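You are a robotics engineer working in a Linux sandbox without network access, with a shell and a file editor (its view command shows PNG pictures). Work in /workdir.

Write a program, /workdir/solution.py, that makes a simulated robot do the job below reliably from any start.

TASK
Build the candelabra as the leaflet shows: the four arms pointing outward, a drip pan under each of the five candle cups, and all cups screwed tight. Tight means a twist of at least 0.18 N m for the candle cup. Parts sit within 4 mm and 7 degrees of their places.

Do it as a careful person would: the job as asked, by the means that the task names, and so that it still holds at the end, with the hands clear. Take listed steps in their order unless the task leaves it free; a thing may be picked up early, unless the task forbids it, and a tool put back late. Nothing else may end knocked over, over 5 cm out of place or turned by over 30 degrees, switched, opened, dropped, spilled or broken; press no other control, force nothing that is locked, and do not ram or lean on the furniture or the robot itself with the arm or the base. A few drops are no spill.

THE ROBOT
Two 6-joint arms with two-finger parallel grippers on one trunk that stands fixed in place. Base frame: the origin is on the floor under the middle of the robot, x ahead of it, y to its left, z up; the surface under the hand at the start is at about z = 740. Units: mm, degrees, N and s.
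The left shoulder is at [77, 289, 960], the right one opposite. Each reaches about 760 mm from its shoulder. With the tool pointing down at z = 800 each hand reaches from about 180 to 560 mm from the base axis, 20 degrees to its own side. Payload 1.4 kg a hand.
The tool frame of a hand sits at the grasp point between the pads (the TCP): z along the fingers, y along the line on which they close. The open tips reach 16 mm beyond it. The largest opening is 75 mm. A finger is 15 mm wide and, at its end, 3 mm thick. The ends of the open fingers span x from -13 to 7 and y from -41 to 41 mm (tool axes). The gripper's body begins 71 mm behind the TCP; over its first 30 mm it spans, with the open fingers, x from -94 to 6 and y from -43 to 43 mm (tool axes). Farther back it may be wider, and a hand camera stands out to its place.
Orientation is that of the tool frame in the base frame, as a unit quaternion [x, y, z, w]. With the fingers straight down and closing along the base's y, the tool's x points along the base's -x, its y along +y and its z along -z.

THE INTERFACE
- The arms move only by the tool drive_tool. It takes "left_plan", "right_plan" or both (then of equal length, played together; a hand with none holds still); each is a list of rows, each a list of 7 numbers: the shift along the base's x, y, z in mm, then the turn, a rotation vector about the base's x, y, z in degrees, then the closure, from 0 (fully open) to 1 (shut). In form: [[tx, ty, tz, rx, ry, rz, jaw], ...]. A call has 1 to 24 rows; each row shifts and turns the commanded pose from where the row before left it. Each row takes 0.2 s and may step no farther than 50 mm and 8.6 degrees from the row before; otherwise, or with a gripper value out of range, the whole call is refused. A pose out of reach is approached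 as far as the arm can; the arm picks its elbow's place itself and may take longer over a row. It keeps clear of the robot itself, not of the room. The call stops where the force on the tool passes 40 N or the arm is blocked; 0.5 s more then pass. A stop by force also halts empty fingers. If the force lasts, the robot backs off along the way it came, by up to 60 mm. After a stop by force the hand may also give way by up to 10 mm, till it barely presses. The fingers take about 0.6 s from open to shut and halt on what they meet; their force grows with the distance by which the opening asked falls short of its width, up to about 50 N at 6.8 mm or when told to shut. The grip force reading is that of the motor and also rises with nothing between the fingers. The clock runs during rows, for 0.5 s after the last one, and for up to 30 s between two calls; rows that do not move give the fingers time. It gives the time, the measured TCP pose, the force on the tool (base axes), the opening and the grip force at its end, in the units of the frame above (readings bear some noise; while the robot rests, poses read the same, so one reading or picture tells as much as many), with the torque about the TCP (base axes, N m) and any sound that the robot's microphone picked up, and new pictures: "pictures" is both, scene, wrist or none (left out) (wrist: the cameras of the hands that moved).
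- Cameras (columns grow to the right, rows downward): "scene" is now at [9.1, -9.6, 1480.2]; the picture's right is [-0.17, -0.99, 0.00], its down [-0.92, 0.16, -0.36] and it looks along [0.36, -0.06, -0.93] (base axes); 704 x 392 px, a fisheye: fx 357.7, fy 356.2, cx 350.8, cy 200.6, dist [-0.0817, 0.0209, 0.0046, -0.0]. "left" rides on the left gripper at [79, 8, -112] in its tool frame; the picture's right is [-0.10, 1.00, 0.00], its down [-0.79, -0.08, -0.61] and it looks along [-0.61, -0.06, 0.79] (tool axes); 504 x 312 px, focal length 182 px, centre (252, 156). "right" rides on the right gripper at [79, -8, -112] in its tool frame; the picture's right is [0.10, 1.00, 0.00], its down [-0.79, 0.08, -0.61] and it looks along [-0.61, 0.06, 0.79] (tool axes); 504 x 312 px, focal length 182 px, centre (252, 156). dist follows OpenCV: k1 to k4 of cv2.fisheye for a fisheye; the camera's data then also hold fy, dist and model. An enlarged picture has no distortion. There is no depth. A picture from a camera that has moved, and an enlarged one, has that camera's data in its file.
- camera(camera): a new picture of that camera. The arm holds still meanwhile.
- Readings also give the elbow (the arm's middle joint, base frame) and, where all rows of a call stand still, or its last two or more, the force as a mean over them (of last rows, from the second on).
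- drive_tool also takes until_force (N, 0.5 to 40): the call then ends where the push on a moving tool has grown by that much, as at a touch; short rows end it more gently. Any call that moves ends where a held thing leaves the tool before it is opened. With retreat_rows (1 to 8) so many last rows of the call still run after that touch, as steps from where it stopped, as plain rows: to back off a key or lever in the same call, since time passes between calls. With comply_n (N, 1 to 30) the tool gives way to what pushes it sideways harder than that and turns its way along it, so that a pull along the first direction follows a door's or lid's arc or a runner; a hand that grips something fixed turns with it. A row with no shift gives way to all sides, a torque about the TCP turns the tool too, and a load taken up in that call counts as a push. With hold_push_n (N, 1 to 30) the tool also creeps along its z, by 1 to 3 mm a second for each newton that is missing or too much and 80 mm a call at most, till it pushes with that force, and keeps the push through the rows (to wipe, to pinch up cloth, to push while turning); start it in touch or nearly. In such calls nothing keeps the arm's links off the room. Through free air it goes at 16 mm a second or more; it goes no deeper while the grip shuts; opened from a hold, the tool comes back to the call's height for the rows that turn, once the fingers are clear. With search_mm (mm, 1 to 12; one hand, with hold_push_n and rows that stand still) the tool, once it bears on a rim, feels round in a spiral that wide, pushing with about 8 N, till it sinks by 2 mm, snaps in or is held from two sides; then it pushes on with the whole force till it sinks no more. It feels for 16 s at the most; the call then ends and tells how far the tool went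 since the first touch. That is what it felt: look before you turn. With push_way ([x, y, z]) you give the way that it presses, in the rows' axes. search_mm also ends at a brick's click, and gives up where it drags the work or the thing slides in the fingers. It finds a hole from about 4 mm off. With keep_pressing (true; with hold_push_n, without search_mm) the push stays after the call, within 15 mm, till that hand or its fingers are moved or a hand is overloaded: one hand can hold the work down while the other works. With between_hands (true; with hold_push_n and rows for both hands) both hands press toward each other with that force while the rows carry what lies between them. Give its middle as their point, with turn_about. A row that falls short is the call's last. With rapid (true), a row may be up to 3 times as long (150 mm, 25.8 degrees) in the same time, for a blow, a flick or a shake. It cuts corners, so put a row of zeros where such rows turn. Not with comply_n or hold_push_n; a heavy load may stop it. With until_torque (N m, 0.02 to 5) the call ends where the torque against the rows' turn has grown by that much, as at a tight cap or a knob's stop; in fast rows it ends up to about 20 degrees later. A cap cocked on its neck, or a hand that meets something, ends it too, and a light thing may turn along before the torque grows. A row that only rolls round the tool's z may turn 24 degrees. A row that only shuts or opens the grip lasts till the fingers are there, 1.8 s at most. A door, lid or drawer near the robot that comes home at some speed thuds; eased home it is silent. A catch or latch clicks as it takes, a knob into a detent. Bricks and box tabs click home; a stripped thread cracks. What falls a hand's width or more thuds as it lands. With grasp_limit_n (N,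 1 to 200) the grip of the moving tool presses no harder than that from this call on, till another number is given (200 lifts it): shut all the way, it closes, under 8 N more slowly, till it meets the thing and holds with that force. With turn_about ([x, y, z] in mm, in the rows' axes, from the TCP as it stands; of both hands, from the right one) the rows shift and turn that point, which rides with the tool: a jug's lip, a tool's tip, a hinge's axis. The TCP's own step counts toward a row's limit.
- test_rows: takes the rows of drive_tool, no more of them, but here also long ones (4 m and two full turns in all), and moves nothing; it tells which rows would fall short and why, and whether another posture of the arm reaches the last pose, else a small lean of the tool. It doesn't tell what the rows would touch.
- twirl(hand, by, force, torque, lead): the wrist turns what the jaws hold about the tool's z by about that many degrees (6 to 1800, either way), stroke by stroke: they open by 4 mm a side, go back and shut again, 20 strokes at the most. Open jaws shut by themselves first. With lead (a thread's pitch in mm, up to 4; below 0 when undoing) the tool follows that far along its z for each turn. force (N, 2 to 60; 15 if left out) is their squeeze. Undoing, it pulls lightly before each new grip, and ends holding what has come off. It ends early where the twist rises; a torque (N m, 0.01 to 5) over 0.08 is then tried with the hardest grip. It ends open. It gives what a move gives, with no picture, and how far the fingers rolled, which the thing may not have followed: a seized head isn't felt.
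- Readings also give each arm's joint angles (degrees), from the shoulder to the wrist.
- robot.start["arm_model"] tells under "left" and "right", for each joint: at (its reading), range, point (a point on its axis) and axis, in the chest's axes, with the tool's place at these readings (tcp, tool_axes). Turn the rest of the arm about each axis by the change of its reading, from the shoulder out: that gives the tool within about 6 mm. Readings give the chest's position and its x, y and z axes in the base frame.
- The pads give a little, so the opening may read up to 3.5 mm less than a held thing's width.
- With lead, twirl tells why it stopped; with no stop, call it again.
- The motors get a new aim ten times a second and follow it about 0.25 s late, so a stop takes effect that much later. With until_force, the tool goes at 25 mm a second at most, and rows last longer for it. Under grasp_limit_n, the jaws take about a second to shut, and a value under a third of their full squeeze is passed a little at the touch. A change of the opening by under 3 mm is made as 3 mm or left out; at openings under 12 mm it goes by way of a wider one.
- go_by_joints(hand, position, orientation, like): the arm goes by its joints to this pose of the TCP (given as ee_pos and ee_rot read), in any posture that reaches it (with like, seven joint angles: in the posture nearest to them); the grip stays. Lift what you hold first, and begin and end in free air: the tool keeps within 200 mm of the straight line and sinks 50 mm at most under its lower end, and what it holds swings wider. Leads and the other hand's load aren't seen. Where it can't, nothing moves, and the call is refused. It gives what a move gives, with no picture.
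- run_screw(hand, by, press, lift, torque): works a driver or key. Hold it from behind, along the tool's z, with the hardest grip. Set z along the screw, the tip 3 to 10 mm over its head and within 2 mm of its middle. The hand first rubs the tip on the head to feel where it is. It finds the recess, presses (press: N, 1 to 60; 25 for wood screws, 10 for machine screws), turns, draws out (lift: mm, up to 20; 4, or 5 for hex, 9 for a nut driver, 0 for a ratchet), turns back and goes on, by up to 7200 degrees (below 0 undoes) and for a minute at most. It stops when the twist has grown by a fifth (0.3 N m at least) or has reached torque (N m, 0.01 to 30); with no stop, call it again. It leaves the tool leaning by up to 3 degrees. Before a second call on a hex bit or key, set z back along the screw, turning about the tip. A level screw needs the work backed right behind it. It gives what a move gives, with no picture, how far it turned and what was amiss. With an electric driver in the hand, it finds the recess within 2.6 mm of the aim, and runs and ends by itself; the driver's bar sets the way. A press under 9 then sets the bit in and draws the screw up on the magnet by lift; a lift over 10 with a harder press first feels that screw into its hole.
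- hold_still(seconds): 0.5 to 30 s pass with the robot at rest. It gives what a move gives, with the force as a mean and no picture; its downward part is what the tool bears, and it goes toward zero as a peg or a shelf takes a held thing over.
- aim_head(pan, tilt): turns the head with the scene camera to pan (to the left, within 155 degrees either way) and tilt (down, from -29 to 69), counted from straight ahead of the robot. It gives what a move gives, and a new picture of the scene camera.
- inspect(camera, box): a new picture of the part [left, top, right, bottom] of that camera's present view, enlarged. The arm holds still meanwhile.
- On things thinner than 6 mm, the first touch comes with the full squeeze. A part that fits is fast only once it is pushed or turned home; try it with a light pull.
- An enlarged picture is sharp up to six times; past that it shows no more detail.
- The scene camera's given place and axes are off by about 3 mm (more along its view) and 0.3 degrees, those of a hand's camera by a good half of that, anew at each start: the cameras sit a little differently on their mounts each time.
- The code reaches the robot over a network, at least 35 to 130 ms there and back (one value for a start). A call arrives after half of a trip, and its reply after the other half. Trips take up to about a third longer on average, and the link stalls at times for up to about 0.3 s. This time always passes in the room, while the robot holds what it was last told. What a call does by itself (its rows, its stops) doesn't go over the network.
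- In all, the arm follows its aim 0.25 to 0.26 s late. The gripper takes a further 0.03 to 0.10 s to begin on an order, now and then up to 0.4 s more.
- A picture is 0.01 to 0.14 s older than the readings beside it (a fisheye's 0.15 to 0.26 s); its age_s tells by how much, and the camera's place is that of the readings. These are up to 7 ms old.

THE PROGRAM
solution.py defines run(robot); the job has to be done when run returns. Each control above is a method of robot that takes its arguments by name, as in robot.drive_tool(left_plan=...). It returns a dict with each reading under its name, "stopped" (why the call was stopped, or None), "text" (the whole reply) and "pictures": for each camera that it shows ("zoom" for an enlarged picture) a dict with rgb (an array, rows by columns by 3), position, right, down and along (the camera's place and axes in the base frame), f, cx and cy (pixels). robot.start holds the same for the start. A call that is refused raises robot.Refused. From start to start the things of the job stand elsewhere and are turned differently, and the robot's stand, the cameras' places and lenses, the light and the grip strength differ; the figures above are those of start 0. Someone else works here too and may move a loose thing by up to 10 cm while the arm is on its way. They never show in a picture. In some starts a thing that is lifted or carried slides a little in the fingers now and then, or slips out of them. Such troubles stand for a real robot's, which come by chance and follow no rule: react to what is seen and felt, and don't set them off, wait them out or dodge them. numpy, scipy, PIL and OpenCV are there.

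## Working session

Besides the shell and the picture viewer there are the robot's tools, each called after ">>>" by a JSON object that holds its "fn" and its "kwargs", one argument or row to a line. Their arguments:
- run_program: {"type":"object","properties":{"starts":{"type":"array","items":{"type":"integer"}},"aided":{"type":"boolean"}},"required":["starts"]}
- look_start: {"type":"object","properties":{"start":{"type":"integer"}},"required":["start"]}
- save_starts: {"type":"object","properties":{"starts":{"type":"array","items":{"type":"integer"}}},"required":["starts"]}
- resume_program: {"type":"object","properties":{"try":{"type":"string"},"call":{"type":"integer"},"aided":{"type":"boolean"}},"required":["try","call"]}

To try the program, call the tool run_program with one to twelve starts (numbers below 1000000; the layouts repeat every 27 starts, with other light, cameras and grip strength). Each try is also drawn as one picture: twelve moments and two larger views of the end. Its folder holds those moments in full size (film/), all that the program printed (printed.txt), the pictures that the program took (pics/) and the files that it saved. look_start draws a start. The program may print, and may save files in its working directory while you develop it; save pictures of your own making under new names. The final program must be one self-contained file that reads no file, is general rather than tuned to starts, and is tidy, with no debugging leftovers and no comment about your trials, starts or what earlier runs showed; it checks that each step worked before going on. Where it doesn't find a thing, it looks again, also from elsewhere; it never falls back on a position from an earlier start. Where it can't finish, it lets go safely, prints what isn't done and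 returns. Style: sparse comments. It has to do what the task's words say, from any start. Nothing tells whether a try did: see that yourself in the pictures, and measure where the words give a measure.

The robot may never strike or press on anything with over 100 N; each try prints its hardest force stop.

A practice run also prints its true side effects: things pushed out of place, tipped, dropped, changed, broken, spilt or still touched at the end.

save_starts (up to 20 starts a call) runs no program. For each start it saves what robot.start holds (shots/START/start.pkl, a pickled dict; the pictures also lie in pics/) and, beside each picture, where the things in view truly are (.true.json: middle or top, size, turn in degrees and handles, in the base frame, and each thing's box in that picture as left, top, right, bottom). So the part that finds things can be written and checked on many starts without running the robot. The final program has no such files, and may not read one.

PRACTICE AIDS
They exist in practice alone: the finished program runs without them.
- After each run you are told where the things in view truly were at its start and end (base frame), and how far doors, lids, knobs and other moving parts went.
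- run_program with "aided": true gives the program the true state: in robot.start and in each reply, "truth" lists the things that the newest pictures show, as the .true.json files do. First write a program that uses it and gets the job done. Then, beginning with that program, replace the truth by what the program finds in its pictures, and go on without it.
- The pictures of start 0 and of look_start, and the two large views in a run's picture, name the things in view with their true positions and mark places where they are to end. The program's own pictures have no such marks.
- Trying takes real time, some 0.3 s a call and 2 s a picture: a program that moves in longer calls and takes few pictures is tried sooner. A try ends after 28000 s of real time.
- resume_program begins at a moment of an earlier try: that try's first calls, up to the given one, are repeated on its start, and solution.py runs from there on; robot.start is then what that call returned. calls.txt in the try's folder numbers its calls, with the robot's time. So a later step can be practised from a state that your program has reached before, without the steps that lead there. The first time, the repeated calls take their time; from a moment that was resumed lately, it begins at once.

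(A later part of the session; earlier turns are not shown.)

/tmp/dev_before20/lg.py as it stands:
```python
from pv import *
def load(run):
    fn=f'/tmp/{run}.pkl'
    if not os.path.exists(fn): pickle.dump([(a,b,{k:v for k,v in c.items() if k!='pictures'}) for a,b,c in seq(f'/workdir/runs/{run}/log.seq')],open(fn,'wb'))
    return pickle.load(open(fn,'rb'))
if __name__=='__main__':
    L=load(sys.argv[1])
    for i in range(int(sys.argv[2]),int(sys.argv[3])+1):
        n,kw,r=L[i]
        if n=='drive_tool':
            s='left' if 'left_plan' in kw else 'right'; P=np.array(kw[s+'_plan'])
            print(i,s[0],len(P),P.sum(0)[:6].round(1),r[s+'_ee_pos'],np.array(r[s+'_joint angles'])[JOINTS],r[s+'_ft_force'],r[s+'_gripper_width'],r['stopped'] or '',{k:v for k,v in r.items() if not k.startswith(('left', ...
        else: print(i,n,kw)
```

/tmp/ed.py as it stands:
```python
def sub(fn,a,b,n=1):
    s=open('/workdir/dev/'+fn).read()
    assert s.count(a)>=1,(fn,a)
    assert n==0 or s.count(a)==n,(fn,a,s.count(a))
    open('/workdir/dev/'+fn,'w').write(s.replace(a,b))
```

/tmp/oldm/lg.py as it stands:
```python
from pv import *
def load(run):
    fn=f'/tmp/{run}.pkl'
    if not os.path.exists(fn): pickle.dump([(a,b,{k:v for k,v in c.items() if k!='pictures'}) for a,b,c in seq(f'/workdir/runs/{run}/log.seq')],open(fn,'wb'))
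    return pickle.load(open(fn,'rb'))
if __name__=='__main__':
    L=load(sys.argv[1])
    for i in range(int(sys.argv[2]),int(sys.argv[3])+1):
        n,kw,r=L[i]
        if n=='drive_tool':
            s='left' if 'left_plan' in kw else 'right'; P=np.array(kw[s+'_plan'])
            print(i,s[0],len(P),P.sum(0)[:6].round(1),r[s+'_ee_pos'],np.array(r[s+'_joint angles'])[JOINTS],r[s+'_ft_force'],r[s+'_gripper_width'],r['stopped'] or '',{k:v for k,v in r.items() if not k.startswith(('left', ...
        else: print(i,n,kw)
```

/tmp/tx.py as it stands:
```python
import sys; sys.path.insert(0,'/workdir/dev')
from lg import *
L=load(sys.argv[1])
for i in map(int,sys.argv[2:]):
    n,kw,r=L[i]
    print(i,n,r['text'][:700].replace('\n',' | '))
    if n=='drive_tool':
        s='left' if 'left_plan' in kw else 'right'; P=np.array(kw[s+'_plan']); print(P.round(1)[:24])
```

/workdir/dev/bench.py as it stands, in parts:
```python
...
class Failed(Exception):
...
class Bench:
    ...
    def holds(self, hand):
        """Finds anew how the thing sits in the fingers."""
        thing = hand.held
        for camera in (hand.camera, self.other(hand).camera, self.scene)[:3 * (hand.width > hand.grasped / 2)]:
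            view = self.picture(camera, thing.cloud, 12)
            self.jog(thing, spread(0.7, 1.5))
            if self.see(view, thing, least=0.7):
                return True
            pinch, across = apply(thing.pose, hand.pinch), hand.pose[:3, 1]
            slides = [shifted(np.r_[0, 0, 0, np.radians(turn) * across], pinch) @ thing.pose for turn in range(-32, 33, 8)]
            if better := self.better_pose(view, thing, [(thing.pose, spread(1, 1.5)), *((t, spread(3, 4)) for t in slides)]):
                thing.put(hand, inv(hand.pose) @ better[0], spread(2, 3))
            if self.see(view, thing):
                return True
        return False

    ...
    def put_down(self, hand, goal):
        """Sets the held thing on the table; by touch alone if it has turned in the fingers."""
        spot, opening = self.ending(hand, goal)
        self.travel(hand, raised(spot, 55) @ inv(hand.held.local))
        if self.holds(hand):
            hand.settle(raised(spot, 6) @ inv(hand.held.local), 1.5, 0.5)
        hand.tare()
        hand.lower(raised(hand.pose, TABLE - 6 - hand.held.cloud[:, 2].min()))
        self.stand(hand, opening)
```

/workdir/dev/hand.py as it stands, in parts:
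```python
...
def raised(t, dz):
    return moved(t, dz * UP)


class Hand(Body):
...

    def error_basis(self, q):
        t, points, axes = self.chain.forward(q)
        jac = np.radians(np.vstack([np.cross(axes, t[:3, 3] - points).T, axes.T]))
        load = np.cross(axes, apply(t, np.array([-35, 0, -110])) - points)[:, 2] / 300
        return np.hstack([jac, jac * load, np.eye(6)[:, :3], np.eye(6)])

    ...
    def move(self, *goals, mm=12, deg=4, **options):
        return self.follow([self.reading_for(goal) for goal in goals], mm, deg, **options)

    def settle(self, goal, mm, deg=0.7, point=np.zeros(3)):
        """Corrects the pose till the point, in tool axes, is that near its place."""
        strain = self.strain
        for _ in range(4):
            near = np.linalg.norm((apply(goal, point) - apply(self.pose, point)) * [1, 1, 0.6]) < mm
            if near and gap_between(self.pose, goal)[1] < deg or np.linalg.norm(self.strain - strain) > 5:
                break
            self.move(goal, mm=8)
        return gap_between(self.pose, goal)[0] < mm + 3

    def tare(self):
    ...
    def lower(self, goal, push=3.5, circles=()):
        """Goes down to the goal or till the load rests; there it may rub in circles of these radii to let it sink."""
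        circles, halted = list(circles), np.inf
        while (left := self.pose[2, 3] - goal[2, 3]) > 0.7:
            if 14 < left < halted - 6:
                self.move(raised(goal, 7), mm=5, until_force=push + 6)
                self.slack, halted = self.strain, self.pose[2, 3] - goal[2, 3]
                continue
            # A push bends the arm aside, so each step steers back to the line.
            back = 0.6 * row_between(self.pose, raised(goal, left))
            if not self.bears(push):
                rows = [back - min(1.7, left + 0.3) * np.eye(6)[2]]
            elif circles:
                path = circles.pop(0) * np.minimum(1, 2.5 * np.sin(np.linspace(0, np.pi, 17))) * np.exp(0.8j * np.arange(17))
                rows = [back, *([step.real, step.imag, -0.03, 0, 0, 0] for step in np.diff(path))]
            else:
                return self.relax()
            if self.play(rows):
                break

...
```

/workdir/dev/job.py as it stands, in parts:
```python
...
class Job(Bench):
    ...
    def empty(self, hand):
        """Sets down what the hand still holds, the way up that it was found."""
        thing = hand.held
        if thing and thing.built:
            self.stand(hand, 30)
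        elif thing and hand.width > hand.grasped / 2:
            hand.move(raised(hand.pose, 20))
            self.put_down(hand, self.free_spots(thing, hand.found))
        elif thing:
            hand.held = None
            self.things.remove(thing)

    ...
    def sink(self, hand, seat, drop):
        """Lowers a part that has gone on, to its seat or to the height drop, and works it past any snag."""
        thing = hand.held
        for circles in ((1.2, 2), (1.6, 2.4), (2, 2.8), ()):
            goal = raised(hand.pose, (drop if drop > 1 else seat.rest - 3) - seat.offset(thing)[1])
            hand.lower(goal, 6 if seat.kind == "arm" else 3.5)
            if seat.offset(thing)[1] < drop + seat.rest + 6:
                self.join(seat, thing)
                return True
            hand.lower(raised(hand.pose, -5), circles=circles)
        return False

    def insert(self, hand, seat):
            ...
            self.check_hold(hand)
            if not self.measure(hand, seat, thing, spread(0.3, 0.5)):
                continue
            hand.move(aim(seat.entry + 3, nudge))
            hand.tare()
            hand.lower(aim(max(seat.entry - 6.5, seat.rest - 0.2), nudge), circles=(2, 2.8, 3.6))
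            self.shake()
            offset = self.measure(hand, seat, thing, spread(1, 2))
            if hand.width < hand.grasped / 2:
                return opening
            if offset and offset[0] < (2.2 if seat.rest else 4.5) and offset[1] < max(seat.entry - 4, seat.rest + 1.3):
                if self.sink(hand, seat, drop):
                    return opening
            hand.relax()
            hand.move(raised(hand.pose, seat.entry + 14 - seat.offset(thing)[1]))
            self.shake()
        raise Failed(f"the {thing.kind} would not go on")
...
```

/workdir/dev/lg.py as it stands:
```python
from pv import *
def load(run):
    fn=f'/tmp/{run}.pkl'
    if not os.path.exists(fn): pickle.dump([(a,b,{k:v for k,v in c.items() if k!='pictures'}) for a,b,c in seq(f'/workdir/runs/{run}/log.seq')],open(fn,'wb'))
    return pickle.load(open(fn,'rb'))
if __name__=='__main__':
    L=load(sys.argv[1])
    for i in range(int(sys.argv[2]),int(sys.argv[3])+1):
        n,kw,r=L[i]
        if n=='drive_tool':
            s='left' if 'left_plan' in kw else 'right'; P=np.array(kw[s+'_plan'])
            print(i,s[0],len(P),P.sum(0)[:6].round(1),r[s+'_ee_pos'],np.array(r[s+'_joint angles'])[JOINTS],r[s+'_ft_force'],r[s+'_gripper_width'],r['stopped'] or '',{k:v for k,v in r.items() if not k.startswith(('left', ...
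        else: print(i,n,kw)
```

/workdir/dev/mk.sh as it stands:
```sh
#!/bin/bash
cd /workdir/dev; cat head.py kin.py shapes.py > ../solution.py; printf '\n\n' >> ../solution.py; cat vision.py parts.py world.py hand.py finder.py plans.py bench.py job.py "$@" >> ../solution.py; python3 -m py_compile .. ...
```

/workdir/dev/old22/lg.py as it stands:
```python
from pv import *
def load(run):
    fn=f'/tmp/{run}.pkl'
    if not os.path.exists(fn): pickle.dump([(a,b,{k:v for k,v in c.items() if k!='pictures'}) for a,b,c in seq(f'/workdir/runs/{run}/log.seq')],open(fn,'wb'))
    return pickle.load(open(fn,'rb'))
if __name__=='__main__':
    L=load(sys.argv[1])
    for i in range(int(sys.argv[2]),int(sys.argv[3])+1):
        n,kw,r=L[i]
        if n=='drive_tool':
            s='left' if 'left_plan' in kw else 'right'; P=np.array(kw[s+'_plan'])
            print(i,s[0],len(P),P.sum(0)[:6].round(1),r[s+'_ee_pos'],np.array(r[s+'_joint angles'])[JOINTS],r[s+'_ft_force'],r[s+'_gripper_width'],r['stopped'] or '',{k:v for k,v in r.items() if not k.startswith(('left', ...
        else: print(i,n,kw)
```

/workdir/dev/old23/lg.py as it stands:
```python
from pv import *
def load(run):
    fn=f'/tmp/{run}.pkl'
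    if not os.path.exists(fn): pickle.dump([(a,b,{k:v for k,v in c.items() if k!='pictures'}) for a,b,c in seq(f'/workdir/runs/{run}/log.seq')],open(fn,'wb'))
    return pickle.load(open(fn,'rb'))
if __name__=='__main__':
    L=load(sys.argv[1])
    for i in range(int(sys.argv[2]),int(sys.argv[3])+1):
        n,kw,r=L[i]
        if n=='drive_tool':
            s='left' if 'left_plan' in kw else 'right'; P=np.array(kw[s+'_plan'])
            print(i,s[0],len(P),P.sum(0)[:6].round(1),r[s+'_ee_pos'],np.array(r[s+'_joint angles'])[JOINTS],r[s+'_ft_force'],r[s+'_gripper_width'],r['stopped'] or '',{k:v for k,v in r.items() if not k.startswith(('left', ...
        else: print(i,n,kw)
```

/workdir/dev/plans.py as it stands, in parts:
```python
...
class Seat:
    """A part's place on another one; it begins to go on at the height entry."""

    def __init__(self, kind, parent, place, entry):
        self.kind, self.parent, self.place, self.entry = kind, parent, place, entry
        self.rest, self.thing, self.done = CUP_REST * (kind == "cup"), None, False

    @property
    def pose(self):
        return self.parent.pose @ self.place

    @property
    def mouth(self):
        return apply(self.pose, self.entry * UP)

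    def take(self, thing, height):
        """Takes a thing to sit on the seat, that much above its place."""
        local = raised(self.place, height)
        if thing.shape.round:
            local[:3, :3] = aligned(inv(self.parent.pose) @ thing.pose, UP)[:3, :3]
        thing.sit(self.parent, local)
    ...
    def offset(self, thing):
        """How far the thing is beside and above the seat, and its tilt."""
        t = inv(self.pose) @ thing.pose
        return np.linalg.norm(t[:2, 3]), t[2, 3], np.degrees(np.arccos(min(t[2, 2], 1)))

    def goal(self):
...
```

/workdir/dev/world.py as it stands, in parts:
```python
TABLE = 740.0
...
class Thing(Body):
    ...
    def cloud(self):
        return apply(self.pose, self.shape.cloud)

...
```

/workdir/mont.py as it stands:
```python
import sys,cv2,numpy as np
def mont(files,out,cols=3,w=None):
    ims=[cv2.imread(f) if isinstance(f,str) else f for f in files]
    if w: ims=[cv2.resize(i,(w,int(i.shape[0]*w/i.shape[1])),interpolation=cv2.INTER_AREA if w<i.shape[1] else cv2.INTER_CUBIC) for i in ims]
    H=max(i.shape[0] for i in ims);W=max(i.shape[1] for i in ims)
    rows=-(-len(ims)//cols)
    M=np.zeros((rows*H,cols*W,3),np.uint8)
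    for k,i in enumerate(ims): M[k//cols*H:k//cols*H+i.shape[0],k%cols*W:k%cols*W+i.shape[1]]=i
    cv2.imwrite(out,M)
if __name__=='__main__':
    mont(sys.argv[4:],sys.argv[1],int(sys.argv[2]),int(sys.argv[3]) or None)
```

```bash
cd /workdir/dev; cat finder.py mock2.py
```

```text
COUNTS = {"foot": 1, "stem": 1, "bead": 1, "hub": 1, "arm": 4, "neck": 1, "pan": 5, "cup": 5, "rack": 1}
LEAFLET_HEIGHT, LEAFLET_LEAN = 300.0, 15.0
ON_TABLE = spread([4, 4, 0.2], [0.1, 0.1, 6])
LYING = spread([4, 4, 1.5], [5, 5, 8])
PROPPED = spread([4, 4, 4], [9, 9, 8])


def resting(kind, down):
    """The pose in which a part rests on the table with that side down."""
    shape = SHAPES[kind]
    planes = ConvexHull(shape.p - shape.middle).equations
    face = planes[np.argmax(planes[:, :3] @ down / -planes[:, 3])]
    r = Rot.align_vectors([-UP], [face[:3]])[0].as_matrix()
    return pose(r, -r @ shape.middle - face[3] * UP)


def postures():
    """The ways in which parts may be found: kind, pose about the middle, doubt, and turns to try."""
    centred = {kind: pose(np.eye(3), shape.middle * [-1, -1, 0]) for kind, shape in SHAPES.items()}
    usual = [(kind, centred[kind], ON_TABLE, {"arm": range(0, 360, 10), "rack": range(0, 180, 6)}.get(kind, [0])) for kind in SHAPES]
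    usual += [("hub", pose(rz(turn), [0, 0, 0]), spread([4, 4, 0.2], [0.1, 0.1, 12]), [0]) for turn in (22, 45, 67)]
    odd = [("arm", resting("arm", [0, side, 0]), LYING, range(0, 360, 10)) for side in (1, -1)]
    odd += [(kind, resting(kind, [0, 1, 0]), LYING, range(0, 360, 15)) for kind in ("cup", "stem", "neck", "hub")]
    odd += [(kind, resting(kind, UP), ON_TABLE, [0]) for kind in ("cup", "pan")]
    propped = [("arm", pose(ry(pitch), 33 * UP) @ pose(np.eye(3), -SHAPES["arm"].middle), PROPPED, range(0, 360, 10))
               for pitch in (-10, 0, 10)]
    return usual, odd, propped


USUAL, ODD, ON_RACK = postures()
Sighting = namedtuple("Sighting", "kind pose doubt rank")


class Finder:
    """Finds the table and what is on it in one large picture, by colour and outline."""

    def __init__(self, view):
        self.view = view
        self.k = min(1.0, 0.8 / view.scale(view.ground(view.size / 2, TABLE)))
        small = cv2.resize(view.rgb, None, fx=self.k, fy=self.k, interpolation=cv2.INTER_AREA)
        r, g, b = np.moveaxis(cv2.GaussianBlur(small.astype(np.float32), (0, 0), 0.6), 2, 0)
        self.light = r + g + b + 20
        self.warmth, self.green = (r - b) / self.light, (g - r) / self.light
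        cloth = self.green > 0.5 * np.percentile(self.green, 92)
        self.cloth = [np.median(a[cloth]) for a in (self.light, self.warmth, self.green)]
        self.weights = None

    def pixels(self, p):
        return (self.view.project(p) + 0.5) * self.k - 0.5

    def ground(self, u, z=TABLE):
        return self.view.ground((np.array(u, float) + 0.5) / self.k - 0.5, z)

    def area(self, points):
        mask = np.zeros(self.light.shape, np.uint8)
        return cv2.fillConvexPoly(mask, cv2.convexHull(self.pixels(points).clip(-2e4, 2e4).round().astype(np.int32)), 1) > 0

    def outline(self, mask, size):
        """The convex outline of the mask's largest patch."""
        mask = cv2.morphologyEx(mask.astype(np.uint8), cv2.MORPH_OPEN, np.ones((size, size), np.uint8))
        patches = cv2.findContours(mask, cv2.RETR_EXTERNAL, cv2.CHAIN_APPROX_SIMPLE)[0]
        return cv2.approxPolyDP(cv2.convexHull(max(patches, key=cv2.contourArea)), 3, True)[:, 0] if patches else None

    def furniture(self):
        """The table's outline and points on the leaflet."""
        table = self.ground(self.outline(cv2.blur(self.green, (5, 5)) > 0.45 * self.cloth[2], 7))
        paper = (self.light > 1.7 * self.cloth[0]) & (self.warmth < self.cloth[1] + 0.095) & self.area(table)
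        corners = self.outline(ndimage.binary_closing(ndimage.binary_opening(paper, np.ones((5, 5))), np.ones((3, 61))), 9)
        if corners is None:
            return table, np.zeros((0, 3))
        corners = self.ground(corners)
        a, b = max(zip(corners, np.roll(corners, 1, 0)), key=lambda e: abs(e[0][1] - e[1][1]) - 2 * max(e[0][0], e[1][0]))
        back = np.cross(b - a, UP) / np.linalg.norm(b - a) * np.sign(b[1] - a[1])
        rise = LEAFLET_HEIGHT * (np.cos(np.radians(LEAFLET_LEAN)) * UP + np.sin(np.radians(LEAFLET_LEAN)) * back)
        return table, np.array([a + s * (b - a) + t * rise for s in np.linspace(0, 1, 36) for t in np.linspace(0, 1, 25)])

    def stencil(self, shape, t):
        """The shape's silhouette and the corner of its box."""
        meshes = [self.pixels(apply(t, m[:, ::max(1, m.shape[1] // 12)])) for m in shape.meshes]
        every = np.vstack([m.reshape(-1, 2) for m in meshes])
        corner = np.floor(every.min(0)).astype(int)
        mask = np.zeros((np.ceil(every.max(0)).astype(int) + 1 - corner)[::-1], np.float32)
        for mesh in meshes:
            mesh = np.round(mesh - corner).astype(np.int32)
            for i in range(len(mesh) - 1):
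                cv2.fillConvexPoly(mask, cv2.convexHull(mesh[i:i + 2].reshape(-1, 2)), 1)
        return mask, corner

    def covered(self, shape, t):
        mask, corner = self.stencil(shape, t)
        return cv2.warpAffine(mask, np.c_[np.eye(2), corner].astype(float), self.light.shape[::-1]) > 0

    def prepare(self, table, leaflet):
        """Weighs each pixel: 1 for a part, -1 for bare table and 0 where it cannot tell."""
        tint = np.abs(self.warmth - self.cloth[1])
        part = (tint > 0.075) | (self.light > 2.4 * self.cloth[0])
        self.weights = np.where(part, 1, np.where(tint < 0.05, -1, 0)).astype(np.float32)
        self.weights[~self.area(table) | (self.light < 22)] = 0
        if len(leaflet):
            self.weights[cv2.dilate(self.area(leaflet).astype(np.uint8), np.ones((7, 7), np.uint8)) > 0] = 0

    def gone(self, shape, t):
        mask = self.covered(shape, t)
        return (self.weights[mask] < 0).sum() > 0.3 * mask.sum()

    def explain(self, kind, t):
        mask = self.covered(SHAPES[kind], t)
        if not mask.any():
            return
        self.weights[(cv2.dilate(mask.astype(np.uint8), np.ones((5, 5), np.uint8)) > 0) & (self.weights > 0)] = 0
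        if kind == "rack":
            lit = ndimage.binary_erosion(mask & (self.light > 0.55 * np.median(self.light[mask])))
            green, warmth = (a[lit] - np.median(a[lit]) for a in (self.green, self.warmth))
            unlike = np.hypot(green / 0.015, warmth / 0.04)
            self.weights[lit] = np.where(unlike > 1, 1, np.where(unlike < 0.6, -0.5, 0))

    def guesses(self, box, ways):
        """For each posture its best silhouette matches near the box: score, kind, pose and doubt."""
        middle = box[:2] + box[2:] / 2
        found = []
        for kind, rest, doubt, turns in ways:
            shape, scores = SHAPES[kind], []
            height = TABLE + apply(rest, shape.middle)[2]
            place = self.ground(middle, height)
            for turn in turns:
                t = pose(rz(turn), [*place[:2], TABLE]) @ rest
                mask, corner = self.stencil(shape, t)
                size = np.array(mask.shape[::-1])
                low = np.minimum(box[:2], box[:2] + box[2:] - size) - size // 5
                span = np.maximum(box[2:], 2 * size - box[2:]) + 2 * (size // 5)
                window = cv2.warpAffine(self.weights, np.c_[np.eye(2), -low].astype(float), tuple(map(int, span)))
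                _, score, _, at = cv2.minMaxLoc(cv2.matchTemplate(window, mask, cv2.TM_CCORR))
                t[:3, 3] += self.ground(middle + low + at - corner, height) - place
                scores.append((score - 0.15 * mask.sum(), kind, t, doubt))
            peaks = [s for i, s in enumerate(scores) if s[0] >= max(scores[i - 1][0], scores[(i + 1) % len(scores)][0])]
            found += sorted(peaks, key=lambda s: -s[0])[:2]
        return found

    def identify(self, guesses, others):
        best, top = None, max((g[0] for g in guesses), default=0)
        for score, kind, t, doubt in sorted(guesses, key=lambda g: -g[0])[:8]:
            if score > max(0.6 * top, 40):
                shape = SHAPES[kind]
                fit = locate([self.view], [(shape, t)], apply(t, shape.middle), doubt, others, 2)
                rank = fit.quality + 0.3 * (score / top - 1)
                if not best or rank > best.rank:
                    best = Sighting(kind, fit.move @ t, doubt, rank)
        return best

    def search(self, known):
        """Sightings of whatever the known things, as pairs of kind and pose, leave unexplained."""
        found, known = [], list(known)
        for kind, t in sorted(known, key=lambda k: k[0] != "rack"):
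            self.explain(kind, t)
        for _ in range(40):
            solid = cv2.morphologyEx((self.weights > 0).astype(np.uint8), cv2.MORPH_OPEN, np.ones((2, 2), np.uint8))
            count, labels, stats, _ = cv2.connectedComponentsWithStats(cv2.dilate(solid, np.ones((5, 5), np.uint8)))
            patch = 1 + np.argmax(np.r_[stats[1:, 4], 0])
            if patch == count or stats[patch, 4] < 280:
                break
            box = stats[patch, :4]
            place = self.ground(box[:2] + box[2:] / 2)
            size = stats[patch, 4] / (self.k * self.view.scale(place)) ** 2
            others = [(SHAPES[kind], t) for kind, t in known if np.linalg.norm(t[:2, 3] - place[:2]) < 200]
            by_rack = any(shape is SHAPES["rack"] and np.linalg.norm(t[:2, 3] - place[:2]) < 125 for shape, t in others)
            guesses = self.guesses(box, [w for w in USUAL if size > {"rack": 6000, "foot": 2500}.get(w[0], 0)])
            best = self.identify(guesses, others)
            if not best or best.rank < 0.75:
                more = self.identify(self.guesses(box, ODD + ON_RACK * by_rack), others)
                if more and (not best or more.rank > best.rank + 0.03):
                    best = more
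            before = (self.weights > 0).sum()
            if best and best.rank > 0.5:
                found.append(best)
                known.append(best[:2])
                self.explain(*best[:2])
            if before - (self.weights > 0).sum() < 30:
                self.weights[labels == patch] = 0
        return found
from mock import *
def fallen(n,kind,seed,down=(0,1,0),verbose=False):
    rng=np.random.default_rng(seed); f,start=furn(n); r=Robot(start); j=M(r); r.job=j; j.furn=f; j.layout=D[n]; j.log=[]
    j.begin(); j.foot.local=pose(np.eye(3),j.site)
    j.things=[t for t in j.things if t.kind in('rack','foot') or t not in j.in_the_way(j.site) or t.kind==kind or not setattr(t,'local',moved(t.local,[0,2000,0]))]
    def mount(k,parent,place):
        t=j.loose(k)[0]; t.put(parent,place,spread(.3,.3)); t.built=True; return t
    stages=[('stem',34),('bead',79),('hub',97),('arm',0),('neck',130.4),('pan',166.4),('cup',171.1)]
    outer=kind in('pan','cup') and seed%3
    for k,h in stages:
        if k=='arm':
            places=[(hub,spin@pose(np.eye(3),[SOCKET,0,2]),24) for spin in SPINS[::9]]
            if kind=='arm':
                left=rng.integers(4); [mount(k,*p[:2]) for i,p in enumerate(places) if i!=left]; place=places[left]; break
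            arms=[mount(k,*p[:2]) for p in places]; continue
        if k==kind and not outer: place=(j.foot,raised(np.eye(4),h),ROD-h); break
        t=mount(k,j.foot,pose(rz(45),h*UP)); hub=t if k=='hub' else locals().get('hub')
    else:
        for k,h in (('pan',40),('cup',44.7)):
            places=[(a,pose(np.eye(3),[STUD,0,h]),52-h) for a in arms]; left=rng.integers(4) if k==kind else -1
            [mount(k,*p[:2]) for i,p in enumerate(places) if i!=left]
            if k==kind: place=places[left]; break
    for t in j.loose(kind)[1:]: j.things.remove(t)
    t=j.loose(kind)[0]; home=t.centre.copy() if abs(t.centre[1])<900 else np.array([400,300,740.])
    rest=resting(kind,np.array(down)*(rng.choice([1,-1]) if down[1] else 1))
    for _ in range(999):
        p=j.site+rng.uniform(0,1)*(home-j.site)+rng.normal(0,45,3); t.local=pose(rz(rng.uniform(0,360)),[*p[:2],TABLE])@rest
        if cKDTree(j.obstacles(t)).query(t.cloud)[0].min()>3 and j.inside(t.centre)>25 and np.linalg.norm(t.cloud[:,:2]-j.site[:2],axis=1).min()>60 and not any((np.abs(apply(inv(k.pose),t.cloud)[:,:2])<[51,81]).all(1).any() for k in j.loose('rack')): break
    at=t.centre.round(); hd=bearing(t.pose[:3,2 if t.shape.round else 0]); t0=time.time(); j.screw=lambda s:None; j.troubles=2; j.t=t; j.place=place
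    if verbose: return j
    try: j.fill(kind,[place]); ok='ok'
    except (Failed,KeyError) as e: ok='FAILED'
    print(n,kind,seed,ok,'site',j.site[:2].round(),'at',at[:2],'d %.0f hd %.0f'%(np.linalg.norm(at[:2]-j.site[:2]),hd),'%ds'%(time.time()-t0),' '.join(j.log),flush=True)
if __name__=='__main__':
    kind=sys.argv[1]; a,b=map(int,sys.argv[2:4])
    for s in range(a,b): fallen(s%20,kind,s,(0,0,1) if len(sys.argv)>4 else (0,1,0))
```

```bash
cd /workdir/runs; awk '/^71 t78/{f=1} f&&/TAKE/{n++} f&&n<3' 023_start27/dbg.txt | grep -v "m 10[0-9] scene" | cut -c1-230 | head -70; python3 /tmp/tx.py 023_start27 83 92 93 95 107 | cut -c1-700
```

```text
71 t78 TAKE pan [ 339. -145.  746.] 1.00 right lean 15 head 30 cost 3.7 open 64
     travel right [ 328. -152.  823.]
     post left [-45. 256. 245.]
     p 72 l 16 [330.6 242.9 987.1] st [ 0.2 -1.  -0. ] F [0.6 1.7 1.7] T -0.03 w 74.8 el 126
     p 73 r 16 [ 328.9 -151.6  824.6] st [-0.1  1.5 -0.3] F [-0.2 -1.   0.9] T 0.01 w 64.0 el 125
     m 74 right pan q0.85 n108 [ 3.88 -8.83  4.45] [-0.2   1.21  1.37] 
     p 75 r 5 [ 336.8 -145.4  779.8] st [-0.  -0.2 -0.7] F [-0.4  0.4  1.5] T 0.01 w 64.0 el 126
     m 76 right pan q0.85 n156 [0.05 0.3  0.23] [0.27 0.71 1.27] 
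     p 77 r 4 [ 339.6 -146.   761.8] st [-0.2  0.2 -1.1] F [-1.1  0.3  0.5] T -0.03 w 64.0 el 126
     p 78 r 2 [ 339.9 -146.7  761.2] st [-0.4  0.9 -0.6] F [0.4 0.4 2.7] T 0.03 w 46.0 el 126
78 t90   width 46.0 48 [0.4 0.4 2.7]
     p 79 r 7 [ 332.3 -151.5  821. ] st [-1.1  0.8  1.6] F [ 0.5  0.5 -1.5] T 0.0 w 46.0 el 124
     m 80 right pan q0.87 n148 [0.36 0.25 0.69] [0.19 0.45 0.56] 
80 t92 PUT pan
     travel right [ 346. -261.  816.]
     p 81 r 5 [ 344.1 -260.2  815.9] st [1.2 0.3 1.8] F [ 1.4  1.  -1.5] T 0.09 w 46.0 el 130
     m 82 right pan q0.83 n141 [-0.1  -0.02  0.1 ] [0.01 0.11 0.22] 
   STOP 83 drive_tool stopped in row 7 (right hand): the held thing left the tool; the commanded pose is now the measured one
     p 83 r 7 [ 347.7 -261.7  774.1] st [0. 0. 0.] F [-1.   0.4  0.3] T -0.02 w 0.0 el 133
     p 84 r 1 [ 346.7 -259.4  768.1] st [-0.5 -1.1 -1.1] F [-0.6 -0.7  0.7] T 0.01 w 0.0 el 133
     p 85 r 1 [ 345.5 -259.9  765.6] st [ 0.7 -0.6 -0.3] F [-0.5 -0.1  2.1] T -0.01 w 0.0 el 133
     p 86 r 1 [ 345.9 -260.   764. ] st [ 1.  -0.2 -0.4] F [0.2 0.2 0.2] T -0.02 w 0.0 el 133
     p 87 r 1 [ 346.4 -260.3  762.5] st [ 0.9  0.4 -0.6] F [-0.4 -0.9  0.1] T -0.03 w 0.0 el 133
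     p 88 r 1 [ 347.4 -259.6  760.5] st [ 0.2  0.3 -0.3] F [-1.6 -0.8  1.6] T 0.0 w 0.0 el 133
     p 89 r 1 [ 347.1 -259.6  760.1] st [ 0.1  0.4 -1.6] F [-0.7  0.7  6. ] T 0.02 w 0.0 el 133
     p 90 r 1 [ 347.1 -259.1  759.4] st [-0.2  0.  -2.6] F [-0.9 -0.1 12.8] T -0.01 w 0.0 el 133
     p 91 r 1 [ 347.1 -259.7  759.6] st [-0.5 -0.5 -2.3] F [-0.5  0.2 11.5] T 0.01 w 0.0 el 133
     p 92 r 2 [ 349.5 -260.7  760. ] st [-2.9  0.5 -2.5] F [-0.8  0.  12.9] T -0.06 w 35.5 el 134
     p 93 r 4 [ 344.7 -261.   807.1] st [1.9 0.8 0.2] F [ 0.2 -0.1 -1.7] T -0.01 w 35.5 el 131
     m 94 right pan q0.10 n17 [-7.27 -1.79 -1.6 ] [ 0.55  0.31 -0.27] BAD
94 t108 TROUBLE the pan did not stay where it was put ['bring_foot', 'clear_away', 'put_down', 'put_down', 'stand']
     post right [-135. -337.  410.]
     p 95 r 16 [ 242.5 -349.9 1149.9] st [-0.1 -1.4  0.3] F [ 0.  -0.5 -1.7] T 0.03 w 35.5 el 94
     post left [-135.  367.  410.]
     p 96 l 12 [ 240.3  351.2 1148.6] st [-0.1 -0.2  1.4] F [ 0.7  0.1 -1. ] T -0.03 w 74.8 el 95
105 t116 stock [('bead', 453, 419, 749, 1.0), ('rack', 405, 213, 749, 1.0), ('hub', 619, 318, 753, 1.0), ('cup', 420, 117, 757, 1.0), ('cup', 640, -241, 756, 1.0), ('cup', 606, 22, 757, 1.0), ('cup', 592, -267, 757, 1.0), ('cup', 
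105 t116 TAKE foot [505.  13. 830.] 1.00 right lean 40 head 32 cost 1.6 open 22
     travel right [481.  -3. 917.]
     post left [-45. 256. 245.]
     p 106 l 12 [329.5 242.1 986.7] st [ 0.2 -1.2 -0.2] F [ 0.5 -0.3  0.7] T 0.05 w 74.8 el 127
   HEARD 107 thud, thud
     p 107 r 21 [479.3  -4.4 916.9] st [1.1 0.2 0.1] F [-0.7 -0.3  0.3] T -0.03 w 21.2 el 88
     m 108 right foot q0.91 n72 [ 2.57 -1.    2.27] [0.45 0.26 0.28] 
     p 109 r 5 [495.3   5.9 872.9] st [ 1.   0.7 -0.2] F [-1.9 -1.1 -0.1] T 0.02 w 21.2 el 86
     m 110 right foot q0.91 n81 [ 1.7  -0.63  0.97] [0.06 0.06 0.24] 
     p 111 r 4 [501.   10.3 855.6] st [ 1.   0.7 -1.1] F [-1.5 -0.1  0.4] T -0.01 w 21.2 el 85
     p 112 r 2 [501.7  11.  856. ] st [ 0.3 -0.  -1.5] F [-0.9 -0.2  0.4] T -0.05 w 5.2 el 85
112 t131   width 5.2 5.6 [-0.9 -0.2  0.4]
     p 113 r 23 [372.  -19.  856.2] st [-1.1  1.1 -1.8] F [ 0.2 -2.9  4.8] T -0.01 w 5.2 el 121
     p 114 r 1 [372.9 -20.3 855.8] st [-0.6  1.3 -2.1] F [-2.  -1.2  7.3] T -0.06 w 5.2 el 121
     p 115 r 2 [372.  -19.6 853.9] st [ 0.3  0.6 -0.2] F [ 0.7  0.3 -0.4] T -0.04 w 30.2 el 121
     p 116 r 4 [373.  -18.8 904.6] st [-0.7 -0.3 -0.9] F [-0.5 -0.1 -1.3] T 0.0 w 30.2 el 115
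     m 117 right foot q0.91 n76 [ 0.02 -0.11  0.58] [ 0.31 -0.1  -0.73] 
83 drive_tool clock: 95.2 | left_ee_pos: [329.7, 240.5, 982.6] | left_ee_rot: [0.423, 0.819, -0.178, 0.343] | left_ft_force: [0.9, 0.0, -1.1] | left_torque: [0.04, 0.0, 0.02] | left_gripper_width: 74.8 | left_grip_force: 0.0 | left_joint angles: [-3.2, -19.4, 0.0, 126.2, 44.8, 52.9, -48.0] | left_elbow: [-8.1, 296.0, 1208.9] | right_ee_pos: [337.1, -264.5, 771.6] | right_ee_rot: [-0.09, 0.991, 0.009, 0.095] | right_ft_force: [-1.0, 0.4, 0.3] | right_torque: [-0.01, 0.04, -0.02] | right_gripper_width: 0.0 | right_grip_force: 38.5 | right_joint angles: [7.5, 20.5, 0.0, 132.6, 15.9, 89.4, -2.9] | right_elbow: [171.2, -284.9, 1206.9] | right joints allow a turn about the tool's z of: [130.0, -12
[[ 0.2 -0.1 -7.  -0.  -0.  -0.   1. ]
 [ 0.2 -0.1 -7.  -0.  -0.  -0.   1. ]
 [ 0.2 -0.1 -7.  -0.  -0.  -0.   1. ]
 [ 0.2 -0.1 -7.  -0.  -0.  -0.   1. ]
 [ 0.2 -0.1 -7.  -0.  -0.  -0.   1. ]
 [ 0.2 -0.1 -7.  -0.  -0.  -0.   1. ]
 [ 0.2 -0.1 -7.  -0.  -0.  -0.   1. ]]
92 drive_tool clock: 107.0 | left_ee_pos: [330.0, 240.9, 982.5] | left_ee_rot: [0.423, 0.82, -0.178, 0.343] | left_ft_force: [0.1, -0.4, -0.4] | left_mean force: [-0.42, -0.13, -0.25] | left_torque: [-0.01, -0.02, 0.03] | left_gripper_width: 74.8 | left_grip_force: 0.1 | left_joint angles: [-3.2, -19.3, 0.0, 126.1, 44.8, 52.8, -48.1] | left_elbow: [-7.0, 296.1, 1209.1] | right_ee_pos: [338.8, -263.6, 757.4] | right_ee_rot: [-0.091, 0.991, 0.005, 0.103] | right_ft_force: [-0.8, 0.0, 12.9] | right_mean force: [-1.28, -0.61, 13.36] | right_torque: [0.1, -0.07, -0.06] | right_gripper_width: 35.5 | right_grip_force: 0.1 | right_joint angles: [7.8, 23.0, 0.0, 133.7, 11.5, 89.9, -2.6] | right_elbow
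[[0.  0.  0.  0.  0.  0.  0.1]
 [0.  0.  0.  0.  0.  0.  0.1]]
93 drive_tool clock: 108.3 | left_ee_pos: [330.0, 240.9, 982.5] | left_ee_rot: [0.423, 0.82, -0.178, 0.343] | left_ft_force: [0.2, 0.3, -0.4] | left_torque: [0.02, -0.02, 0.03] | left_gripper_width: 74.8 | left_grip_force: 0.0 | left_joint angles: [-3.3, -19.3, 0.0, 126.1, 44.8, 52.8, -48.1] | left_elbow: [-7.0, 296.1, 1209.1] | right_ee_pos: [334.4, -263.8, 804.6] | right_ee_rot: [-0.09, 0.991, 0.006, 0.097] | right_ft_force: [0.2, -0.1, -1.7] | right_torque: [-0.05, -0.03, -0.01] | right_gripper_width: 35.5 | right_grip_force: 0.0 | right_joint angles: [7.8, 14.1, 0.0, 131.1, 23.6, 89.8, -2.6] | right_elbow: [143.9, -288.0, 1215.9] | right joints allow a turn about the tool's z of: [130.0,
[[ 0.1  0.  12.5 -0.   0.   0.   0.1]
 [ 0.1  0.  12.5 -0.   0.   0.   0.1]
 [ 0.1  0.  12.5 -0.   0.   0.   0.1]
 [ 0.1  0.  12.5 -0.   0.   0.   0.1]]
95 drive_tool clock: 112.2 | left_ee_pos: [330.0, 240.9, 982.5] | left_ee_rot: [0.423, 0.82, -0.178, 0.343] | left_ft_force: [-0.3, 0.0, 0.0] | left_torque: [0.01, -0.01, 0.0] | left_gripper_width: 74.8 | left_grip_force: 0.1 | left_joint angles: [-3.3, -19.3, 0.0, 126.1, 44.8, 52.8, -48.1] | left_elbow: [-7.0, 296.1, 1209.1] | right_ee_pos: [238.0, -347.5, 1141.7] | right_ee_rot: [0.136, 0.929, -0.056, 0.34] | right_ft_force: [0.0, -0.5, -1.7] | right_torque: [0.01, -0.03, 0.03] | right_gripper_width: 35.5 | right_grip_force: 0.2 | right_joint angles: [-12.7, -32.7, 0.0, 93.7, 78.8, 93.3, 2.9] | right_elbow: [-60.1, -273.1, 1181.9] | right joints allow a turn about the tool's z of: [130.0, 
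[[ 10.1  -5.8  21.7   0.1  -1.9  -1.6   0.1]
 [  7.8  -6.4  22.1   0.1  -1.9  -1.7   0.1]
 [  5.7  -6.9  22.8   0.1  -1.9  -1.7   0.1]
 [  3.5  -7.2  23.3   0.   -1.9  -1.7   0.1]
 [  1.3  -7.4  23.6  -0.   -1.9  -1.7   0.1]
 [ -1.   -7.4  23.6  -0.   -1.9  -1.7   0. ]
 [ -3.3  -7.3  23.6  -0.1  -1.9  -1.7   0. ]
 [ -5.6  -7.1  23.3  -0.1  -1.9  -1.7   0. ]
 [ -7.8  -6.7  22.8  -0.1  -1.9  -1.7   0. ]
 [-10.   -6.1  22.1  -0.2  -1.8  -1.7   0. ]
 [-12.1  -5.4  21.2  -0.2  -1.8  -1.7   0. ]
 [-14.1  -4.6  20.2  -0.2  -1.8  -1.7   0. ]
 [-15.9  -3.6  19.   -0.3  -1.8  -1.7   0. ]
 [-17.6  -2.5  17.6  -0.3  -1.8  -1.7   0. ]
 [-19.2  -1.4  16.   -0.3  -1.8  -1.7   0. ]
 [-20.5  -0.2  14.3  -0.4  -1.8  -1.7   0. ]]
107 drive_tool clock: 126.5 | left_ee_pos: [328.2, 239.0, 982.4] | left_ee_rot: [0.42, 0.82, -0.181, 0.345] | left_ft_force: [-0.1, 0.7, -0.1] | left_torque: [-0.02, 0.01, -0.01] | left_gripper_width: 74.8 | left_grip_force: 0.1 | left_joint angles: [-3.1, -19.8, 0.0, 126.7, 44.4, 52.6, -47.5] | left_elbow: [-8.9, 296.0, 1207.8] | right_ee_pos: [476.1, -15.6, 903.8] | right_ee_rot: [-0.267, 0.913, 0.084, 0.298] | right_ft_force: [-0.7, -0.3, 0.3] | right_torque: [-0.03, 0.01, -0.03] | right_gripper_width: 21.2 | right_grip_force: 0.1 | right_joint angles: [34.7, 30.5, 0.0, 87.9, 25.5, 91.6, 1.6] | right_elbow: [186.1, -212.1, 1188.1] | right joints allow a turn about the tool's z of: [120.0,
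[[ 22.6   4.1  -2.4   0.1   0.2   2.5   0. ]
 [ 22.5   6.2  -3.6   0.1   0.2   2.6   0. ]
 [ 22.2   8.1  -4.9   0.    0.2   2.6   0. ]
 [ 21.6  10.   -6.1   0.    0.2   2.6   0. ]
 [ 20.9  11.8  -7.3   0.    0.2   2.6   0. ]
 [ 20.   13.6  -8.5   0.    0.2   2.6   0. ]
 [ 18.9  15.3  -9.7   0.    0.2   2.6   0.7]
 [ 17.6  16.9 -10.8  -0.    0.2   2.6   0.7]
 [ 16.2  18.3 -11.9  -0.    0.2   2.6   0.7]
 [ 14.6  19.7 -13.   -0.    0.2   2.6   0.7]
 [ 12.9  20.9 -14.1  -0.    0.2   2.6   0.7]
 [ 11.   21.9 -15.1  -0.    0.2   2.6   0.7]
 [  9.   22.8 -16.1  -0.1   0.2   2.6   0.7]
 [  7.   23.5 -17.   -0.1   0.2   2.6   0.7]
 [  4.9  24.  -17.9  -0.1   0.2   2.6   0.7]
 [  2.7  24.2 -18.8  -0.1   0.2   2.6   0.7]
 [  0.5  24.3 -19.5  -0.1   0.2   2.6   0.7]
 [ -0.9  12.1 -10.1  -0.1   0.1   1.3   0.7]
 [ -0.9  12.1 -10.1  -0.1   0.1   1.3   0.7]
 [ -2.   11.9 -10.5  -0.1   0.1   1.3   0.7]
 [ -2.   11.9 -10.5  -0.1   0.1   1.3   0.7]]
```

```bash
cd /workdir/runs/023_start27; ls v00[7-9]*.jpg; python3 /workdir/mont.py /tmp/m.png 3 520 $(ls v007[7-9].jpg v008*.jpg v009[0-5].jpg 2>/dev/null)
```

```text
v0071.jpg
v0074.jpg
v0076.jpg
v0080.jpg
v0082.jpg
v0094.jpg
```

View /tmp/m.png

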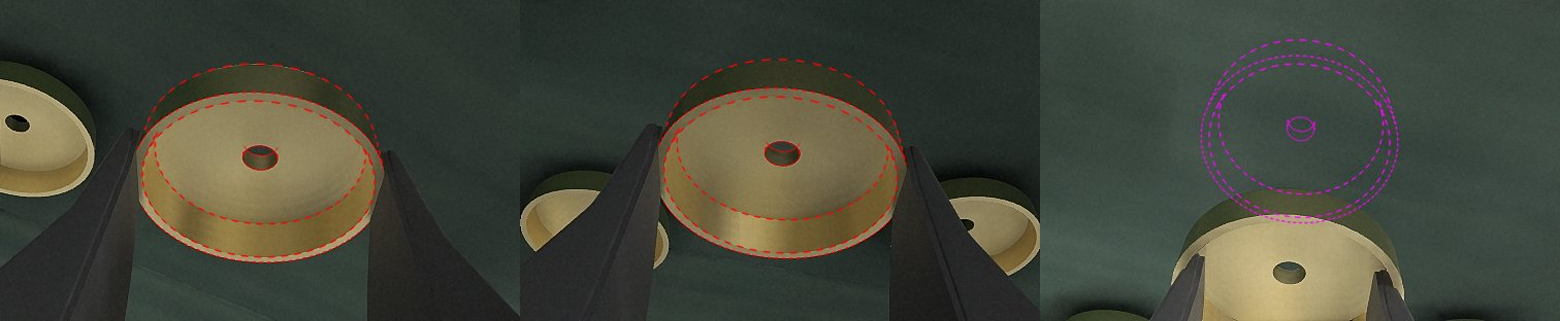

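```bash
cd /workdir/dev; python3 - <<'E'
exec(open('/tmp/ed.py').read())
sub('hand.py','''        while (left := self.pose[2, 3] - goal[2, 3]) > 0.7:
''','''        while self.gripping and (left := self.pose[2, 3] - goal[2, 3]) > 0.7:
''')
sub('hand.py','''    def error_basis(self, q):''','''    @property
    def gripping(self):
        """Whether what the fingers took is still between them."""
        return self.width > self.grasped / 2

    def error_basis(self, q):''')
sub('hand.py','''                break
            self.move(goal, mm=8)
        return gap''','''                break
            if self.move(goal, mm=8):
                break
        return gap''')
sub('bench.py','[:3 * (hand.width > hand.grasped / 2)]',' if hand.gripping else ()')
sub('bench.py','''        hand.lower(raised(hand.pose, TABLE - 6 - hand.held.cloud[:, 2].min()))
''','''        hand.lower(raised(hand.pose, TABLE - 6 - hand.held.cloud[:, 2].min()))
        if not hand.gripping:
            raise Failed(f"the {hand.held.kind} slipped")
''')
sub('job.py','elif thing and hand.width > hand.grasped / 2:','elif thing and hand.gripping:')
sub('job.py','if hand.width < hand.grasped / 2:','if not hand.gripping:')
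sub('job.py','if seat.offset(thing)[1] < drop + seat.rest + 6:','if seat.offset(thing)[1] < drop + seat.rest + 6 or not hand.gripping:')
E
grep -n "gripping" *.py; cat vision.py
```

```text
bench.py:311:        for camera in (hand.camera, self.other(hand).camera, self.scene) if hand.gripping else ():
bench.py:399:        if not hand.gripping:
hand.py:121:    def gripping(self):
hand.py:241:        while self.gripping and (left := self.pose[2, 3] - goal[2, 3]) > 0.7:
job.py:47:        elif thing and hand.gripping:
job.py:310:            if seat.offset(thing)[1] < drop + seat.rest + 6 or not hand.gripping:
job.py:346:            if not hand.gripping:
BINS = 8


def apply(t, p):
    return p @ t[:3, :3].T + t[:3, 3]


def shifted(x, pivot):
    """The motion of a shift x[:3] and a turn x[3:] about the pivot."""
    r = rot(x[3:])
    return pose(r, pivot + x[:3] - r @ pivot)


def spread(mm, deg):
    return np.diag(np.r_[np.broadcast_to(mm, 3), np.radians(np.broadcast_to(deg, 3))] ** 2)


def camera_pose(picture):
    u, _, vt = np.linalg.svd(np.array([picture["right"], picture["down"], picture["along"]]).T)
    return pose(u @ vt, picture["position"])


def tones(rgb):
    """Brightness, warmth and the lack of green."""
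    mix = np.array([[1 / 3, 1 / 3, 1 / 3], [1.1, 0, -1.1], [0.8, -1.6, 0.8]])
    return cv2.transform(cv2.GaussianBlur(rgb.astype(np.float32), (0, 0), 0.7), mix)


class View:
    """A pinhole picture with its camera's pose; blind tells which points are out of sight."""

    def __init__(self, rgb, camera, f, cx, cy):
        self.rgb, self.camera, self.at, self.f, self.blind = rgb, camera, camera.pose, f, None
        self.centre = np.array([cx - 0.5, cy - 0.5])
        self.size = np.array(rgb.shape[1::-1])
        self.tones = tones(rgb)

    def project(self, p):
        x = (p - self.at[:3, 3]) @ self.at[:3, :3]
        return x[..., :2] / np.maximum(x[..., 2:], 1) * self.f + self.centre

    def scale(self, p):
        return self.f / max((p - self.at[:3, 3]) @ self.at[:3, 2], 1)

    def ground(self, u, z):
        ray = np.concatenate([(u - self.centre) / self.f, np.ones_like(u[..., :1])], -1) @ self.at[:3, :3].T
        return self.at[:3, 3] + ray * (z - self.at[2, 3]) / np.minimum(ray[..., 2:], -1e-3)

    def flow(self, p, pivot):
        """How the points move in the picture with a shift and a turn about the pivot."""
        r = self.at[:3, :3]
        x = (p - self.at[:3, 3]) @ r
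        rows = (r.T[None, :2] - (x[:, :2] / x[:, 2:])[..., None] * r[:, 2]) * (self.f / x[:, 2])[:, None, None]
        return np.concatenate([rows, np.cross((p - pivot)[:, None], rows)], 2)

    def edges(self, group, others=()):
        """The visible edges of the placed shapes: points, directions and lengths."""
        eye, found = self.at[:3, 3], []
        for shape, t in group:
            ray = apply(inv(t), eye) - shape.p
            a, b = (shape.n0 * ray).sum(1) > 0, (shape.n1 * ray).sum(1) > 0
            keep = (a != b) | (shape.sharp & a)
            found.append((apply(t, shape.p[keep]), shape.d[keep] @ t[:3, :3].T, shape.length[keep]))
        p, d, length = map(np.concatenate, zip(*found))
        u = self.project(p)
        keep = ((u > 3) & (u < self.size - 4)).all(1)
        if self.blind and keep.any():
            keep[keep] = ~self.blind(p[keep], self)
        for shape, t in [*group, *others]:
            if keep.any():
                back = inv(t)
                keep[keep] = ~shape.hides(apply(back, p[keep]), apply(back, eye))
        return p[keep], d[keep], length[keep]

    def normals(self, p, d, length):
        u = self.project(p)
        along = self.project(p + 0.1 * d) - u
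        size = np.linalg.norm(along, axis=1) + 1e-9
        return u, along[:, ::-1] * [1, -1] / size[:, None], np.minimum(size * length * 10, 10) / 10

    def steps(self, u, n, reach):
        """Colour steps along the normals: their offsets in pixels and how clear they are."""
        s = np.arange(-reach - 1, reach + 1.1, 0.5)
        line = u[:, None] + s[:, None] * n[:, None]
        side = (n[:, ::-1] * [1, -1])[:, None]
        tone = sum(cv2.remap(self.tones, (line + k * side).astype(np.float32), None, cv2.INTER_LINEAR,
                             borderMode=cv2.BORDER_REPLICATE) for k in (-1.2, 0, 1.2)) / 3
        g = np.linalg.norm(tone[:, 2:] - tone[:, :-2], axis=2)
        a, b, c = g[:, :-2], g[:, 1:-1], g[:, 2:]
        clear = b / (1.2 + 0.03 * tone[:, 2:-2, 0])
        clear = np.where((b > a) & (b >= c), clear ** 2 / (clear ** 2 + 1), 0)
        clear *= np.sqrt(b / (ndimage.maximum_filter1d(b, 13, axis=1) + 1e-6))
        return s[2:-2] + 0.25 * (a - c) / np.minimum(a - 2 * b + c, -1e-6) * (clear > 0), clear

    def edge_maps(self, low, high, shrink):
        """Blurred edge strength by direction in a window, at reduced size."""
        crop = cv2.getRectSubPix(self.rgb, tuple(int(v) for v in high - low), tuple(map(float, (low + high - 1) / 2)))
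        crop = cv2.resize(crop, tuple(int(v) for v in (high - low) // shrink), interpolation=cv2.INTER_AREA)
        tone = tones(crop)
        gx, gy = (cv2.Sobel(tone, cv2.CV_32F, *k, scale=1 / 8) for k in ((1, 0), (0, 1)))
        xx, yy, xy = (gx * gx).sum(2), (gy * gy).sum(2), (gx * gy).sum(2)
        power = (xx + yy) / (2 + 0.05 * tone[..., 0]) ** 2
        strength, angle = power / (power + 1), np.arctan2(2 * xy, xx - yy)
        maps = [strength * (np.maximum(np.cos(angle - 2 * np.pi * k / BINS), 0) ** 2 - 0.2) for k in range(BINS)]
        return np.array([cv2.GaussianBlur(m.astype(np.float32), (0, 0), 0.8) for m in maps])


def edge_score(maps, u, n, w, size):
    """The match of the edge samples at u for every shift of the window."""
    bins = np.round(np.arctan2(n[:, 1], n[:, 0]) * BINS / np.pi).astype(int) % BINS
    score = np.zeros(size[::-1], np.float32)
    for k, (i, j), weight in zip(bins, np.round(u).astype(int), w):
        score += np.float32(weight) * maps[k, j:j + size[1], i:i + size[0]]
    return score / (w.sum() + 1e-9)


class Fit:
    def __init__(self, x, pivot, quality, support, cov):
        self.x, self.quality, self.support, self.cov = x, quality, support, cov
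        self.move = shifted(x, pivot)


def polish(views, group, pivot, prior, others, x, widths=(3, 1.6, 0.9)):
    """Draws the shapes' edges onto the nearest colour steps, from the motion x on."""
    stiff = np.linalg.inv(prior)
    for width in widths:
        move = shifted(x, pivot)
        placed = [(shape, move @ t) for shape, t in group]
        data = []
        for view in views:
            p, d, length = view.edges(placed, others)
            if len(p):
                u, n, w = view.normals(p, d, length)
                data.append((np.einsum("ni,nij->nj", n, view.flow(p, pivot + x[:3])), w,
                             *view.steps(u, n, int(np.ceil(2.5 * max(width, 1.6))))))
        if not data:
            return Fit(x, pivot, 0.0, 0.0, prior)
        jac, w, offset, clear = map(np.concatenate, zip(*data))
        dx = np.zeros(6)
        for sigma in width * np.array([1, 0.9, 0.8, 0.7, 0.6, 0.6]):
            near = clear * np.exp(-0.5 * ((offset - (jac @ dx)[:, None]) / sigma) ** 2)
            total = near.sum(1)
            weight = w * total / (total + 0.25) / max(sigma, 0.7) ** 2
            info = jac.T @ (jac * weight[:, None]) + stiff
            dx = np.linalg.solve(info, jac.T @ (weight * (near * offset).sum(1) / (total + 1e-9)) - stiff @ x)
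        x = np.r_[x[:3] + dx[:3], rotvec(rot(dx[3:]) @ rot(x[3:]))]
    match = (clear * np.exp(-0.5 * ((offset - (jac @ dx)[:, None]) / 1.1) ** 2)).max(1)
    return Fit(x, pivot, w @ match / (w.sum() + 1e-9), w @ match, np.linalg.inv(info))


def locate(views, group, pivot, prior, others=(), tries=3):
    """The motion, likely under the prior, that best lays the placed shapes over the pictures."""
    view = views[-1]
    p, d, length = view.edges(group, others)
    if len(p) < 8:
        return Fit(np.zeros(6), pivot, 0.0, 0.0, prior)
    u, n, w = view.normals(p, d, length)
    flow = view.flow(p, pivot).mean(0)
    seen = flow @ prior @ flow.T + np.eye(2)
    reach = np.minimum(3 * np.sqrt(np.diag(seen)) + 2, 150)
    shrink = int(np.clip(np.ptp(u, axis=0).max() / 50, 1, 3))
    half = np.ceil(reach / shrink).astype(int)
    low = np.floor(u.min(0)).astype(int) - (half + 1) * shrink
    high = low + (np.ceil(np.ptp(u, axis=0) / shrink).astype(int) + 2 * half + 6) * shrink
    score = edge_score(view.edge_maps(low, high, shrink), (u - low + 0.5) / shrink - 0.5 - half, n, w, 2 * half + 1)
    shift = np.dstack(np.meshgrid(*(np.arange(-h, h + 1) * shrink for h in half)))
    score -= 0.004 * np.einsum("abi,ij,abj->ab", shift, np.linalg.inv(seen), shift)
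    peaks = np.argwhere(score == ndimage.maximum_filter(score, 5))
    peaks = sorted(map(tuple, peaks), key=lambda k: -score[k])[:tries]
    gain = prior @ flow.T @ np.linalg.inv(seen)
    widths = (2 * shrink + 1, 3, 1.6, 0.9)[shrink == 1:]
    fits = [polish(views, group, pivot, prior, others, gain @ shift[k], widths)
            for k in peaks if score[k] >= score[peaks[0]] - 0.4 * abs(score[peaks[0]])]
    return max(fits, key=lambda f: f.quality - 0.002 * f.x @ np.linalg.solve(prior, f.x))
```

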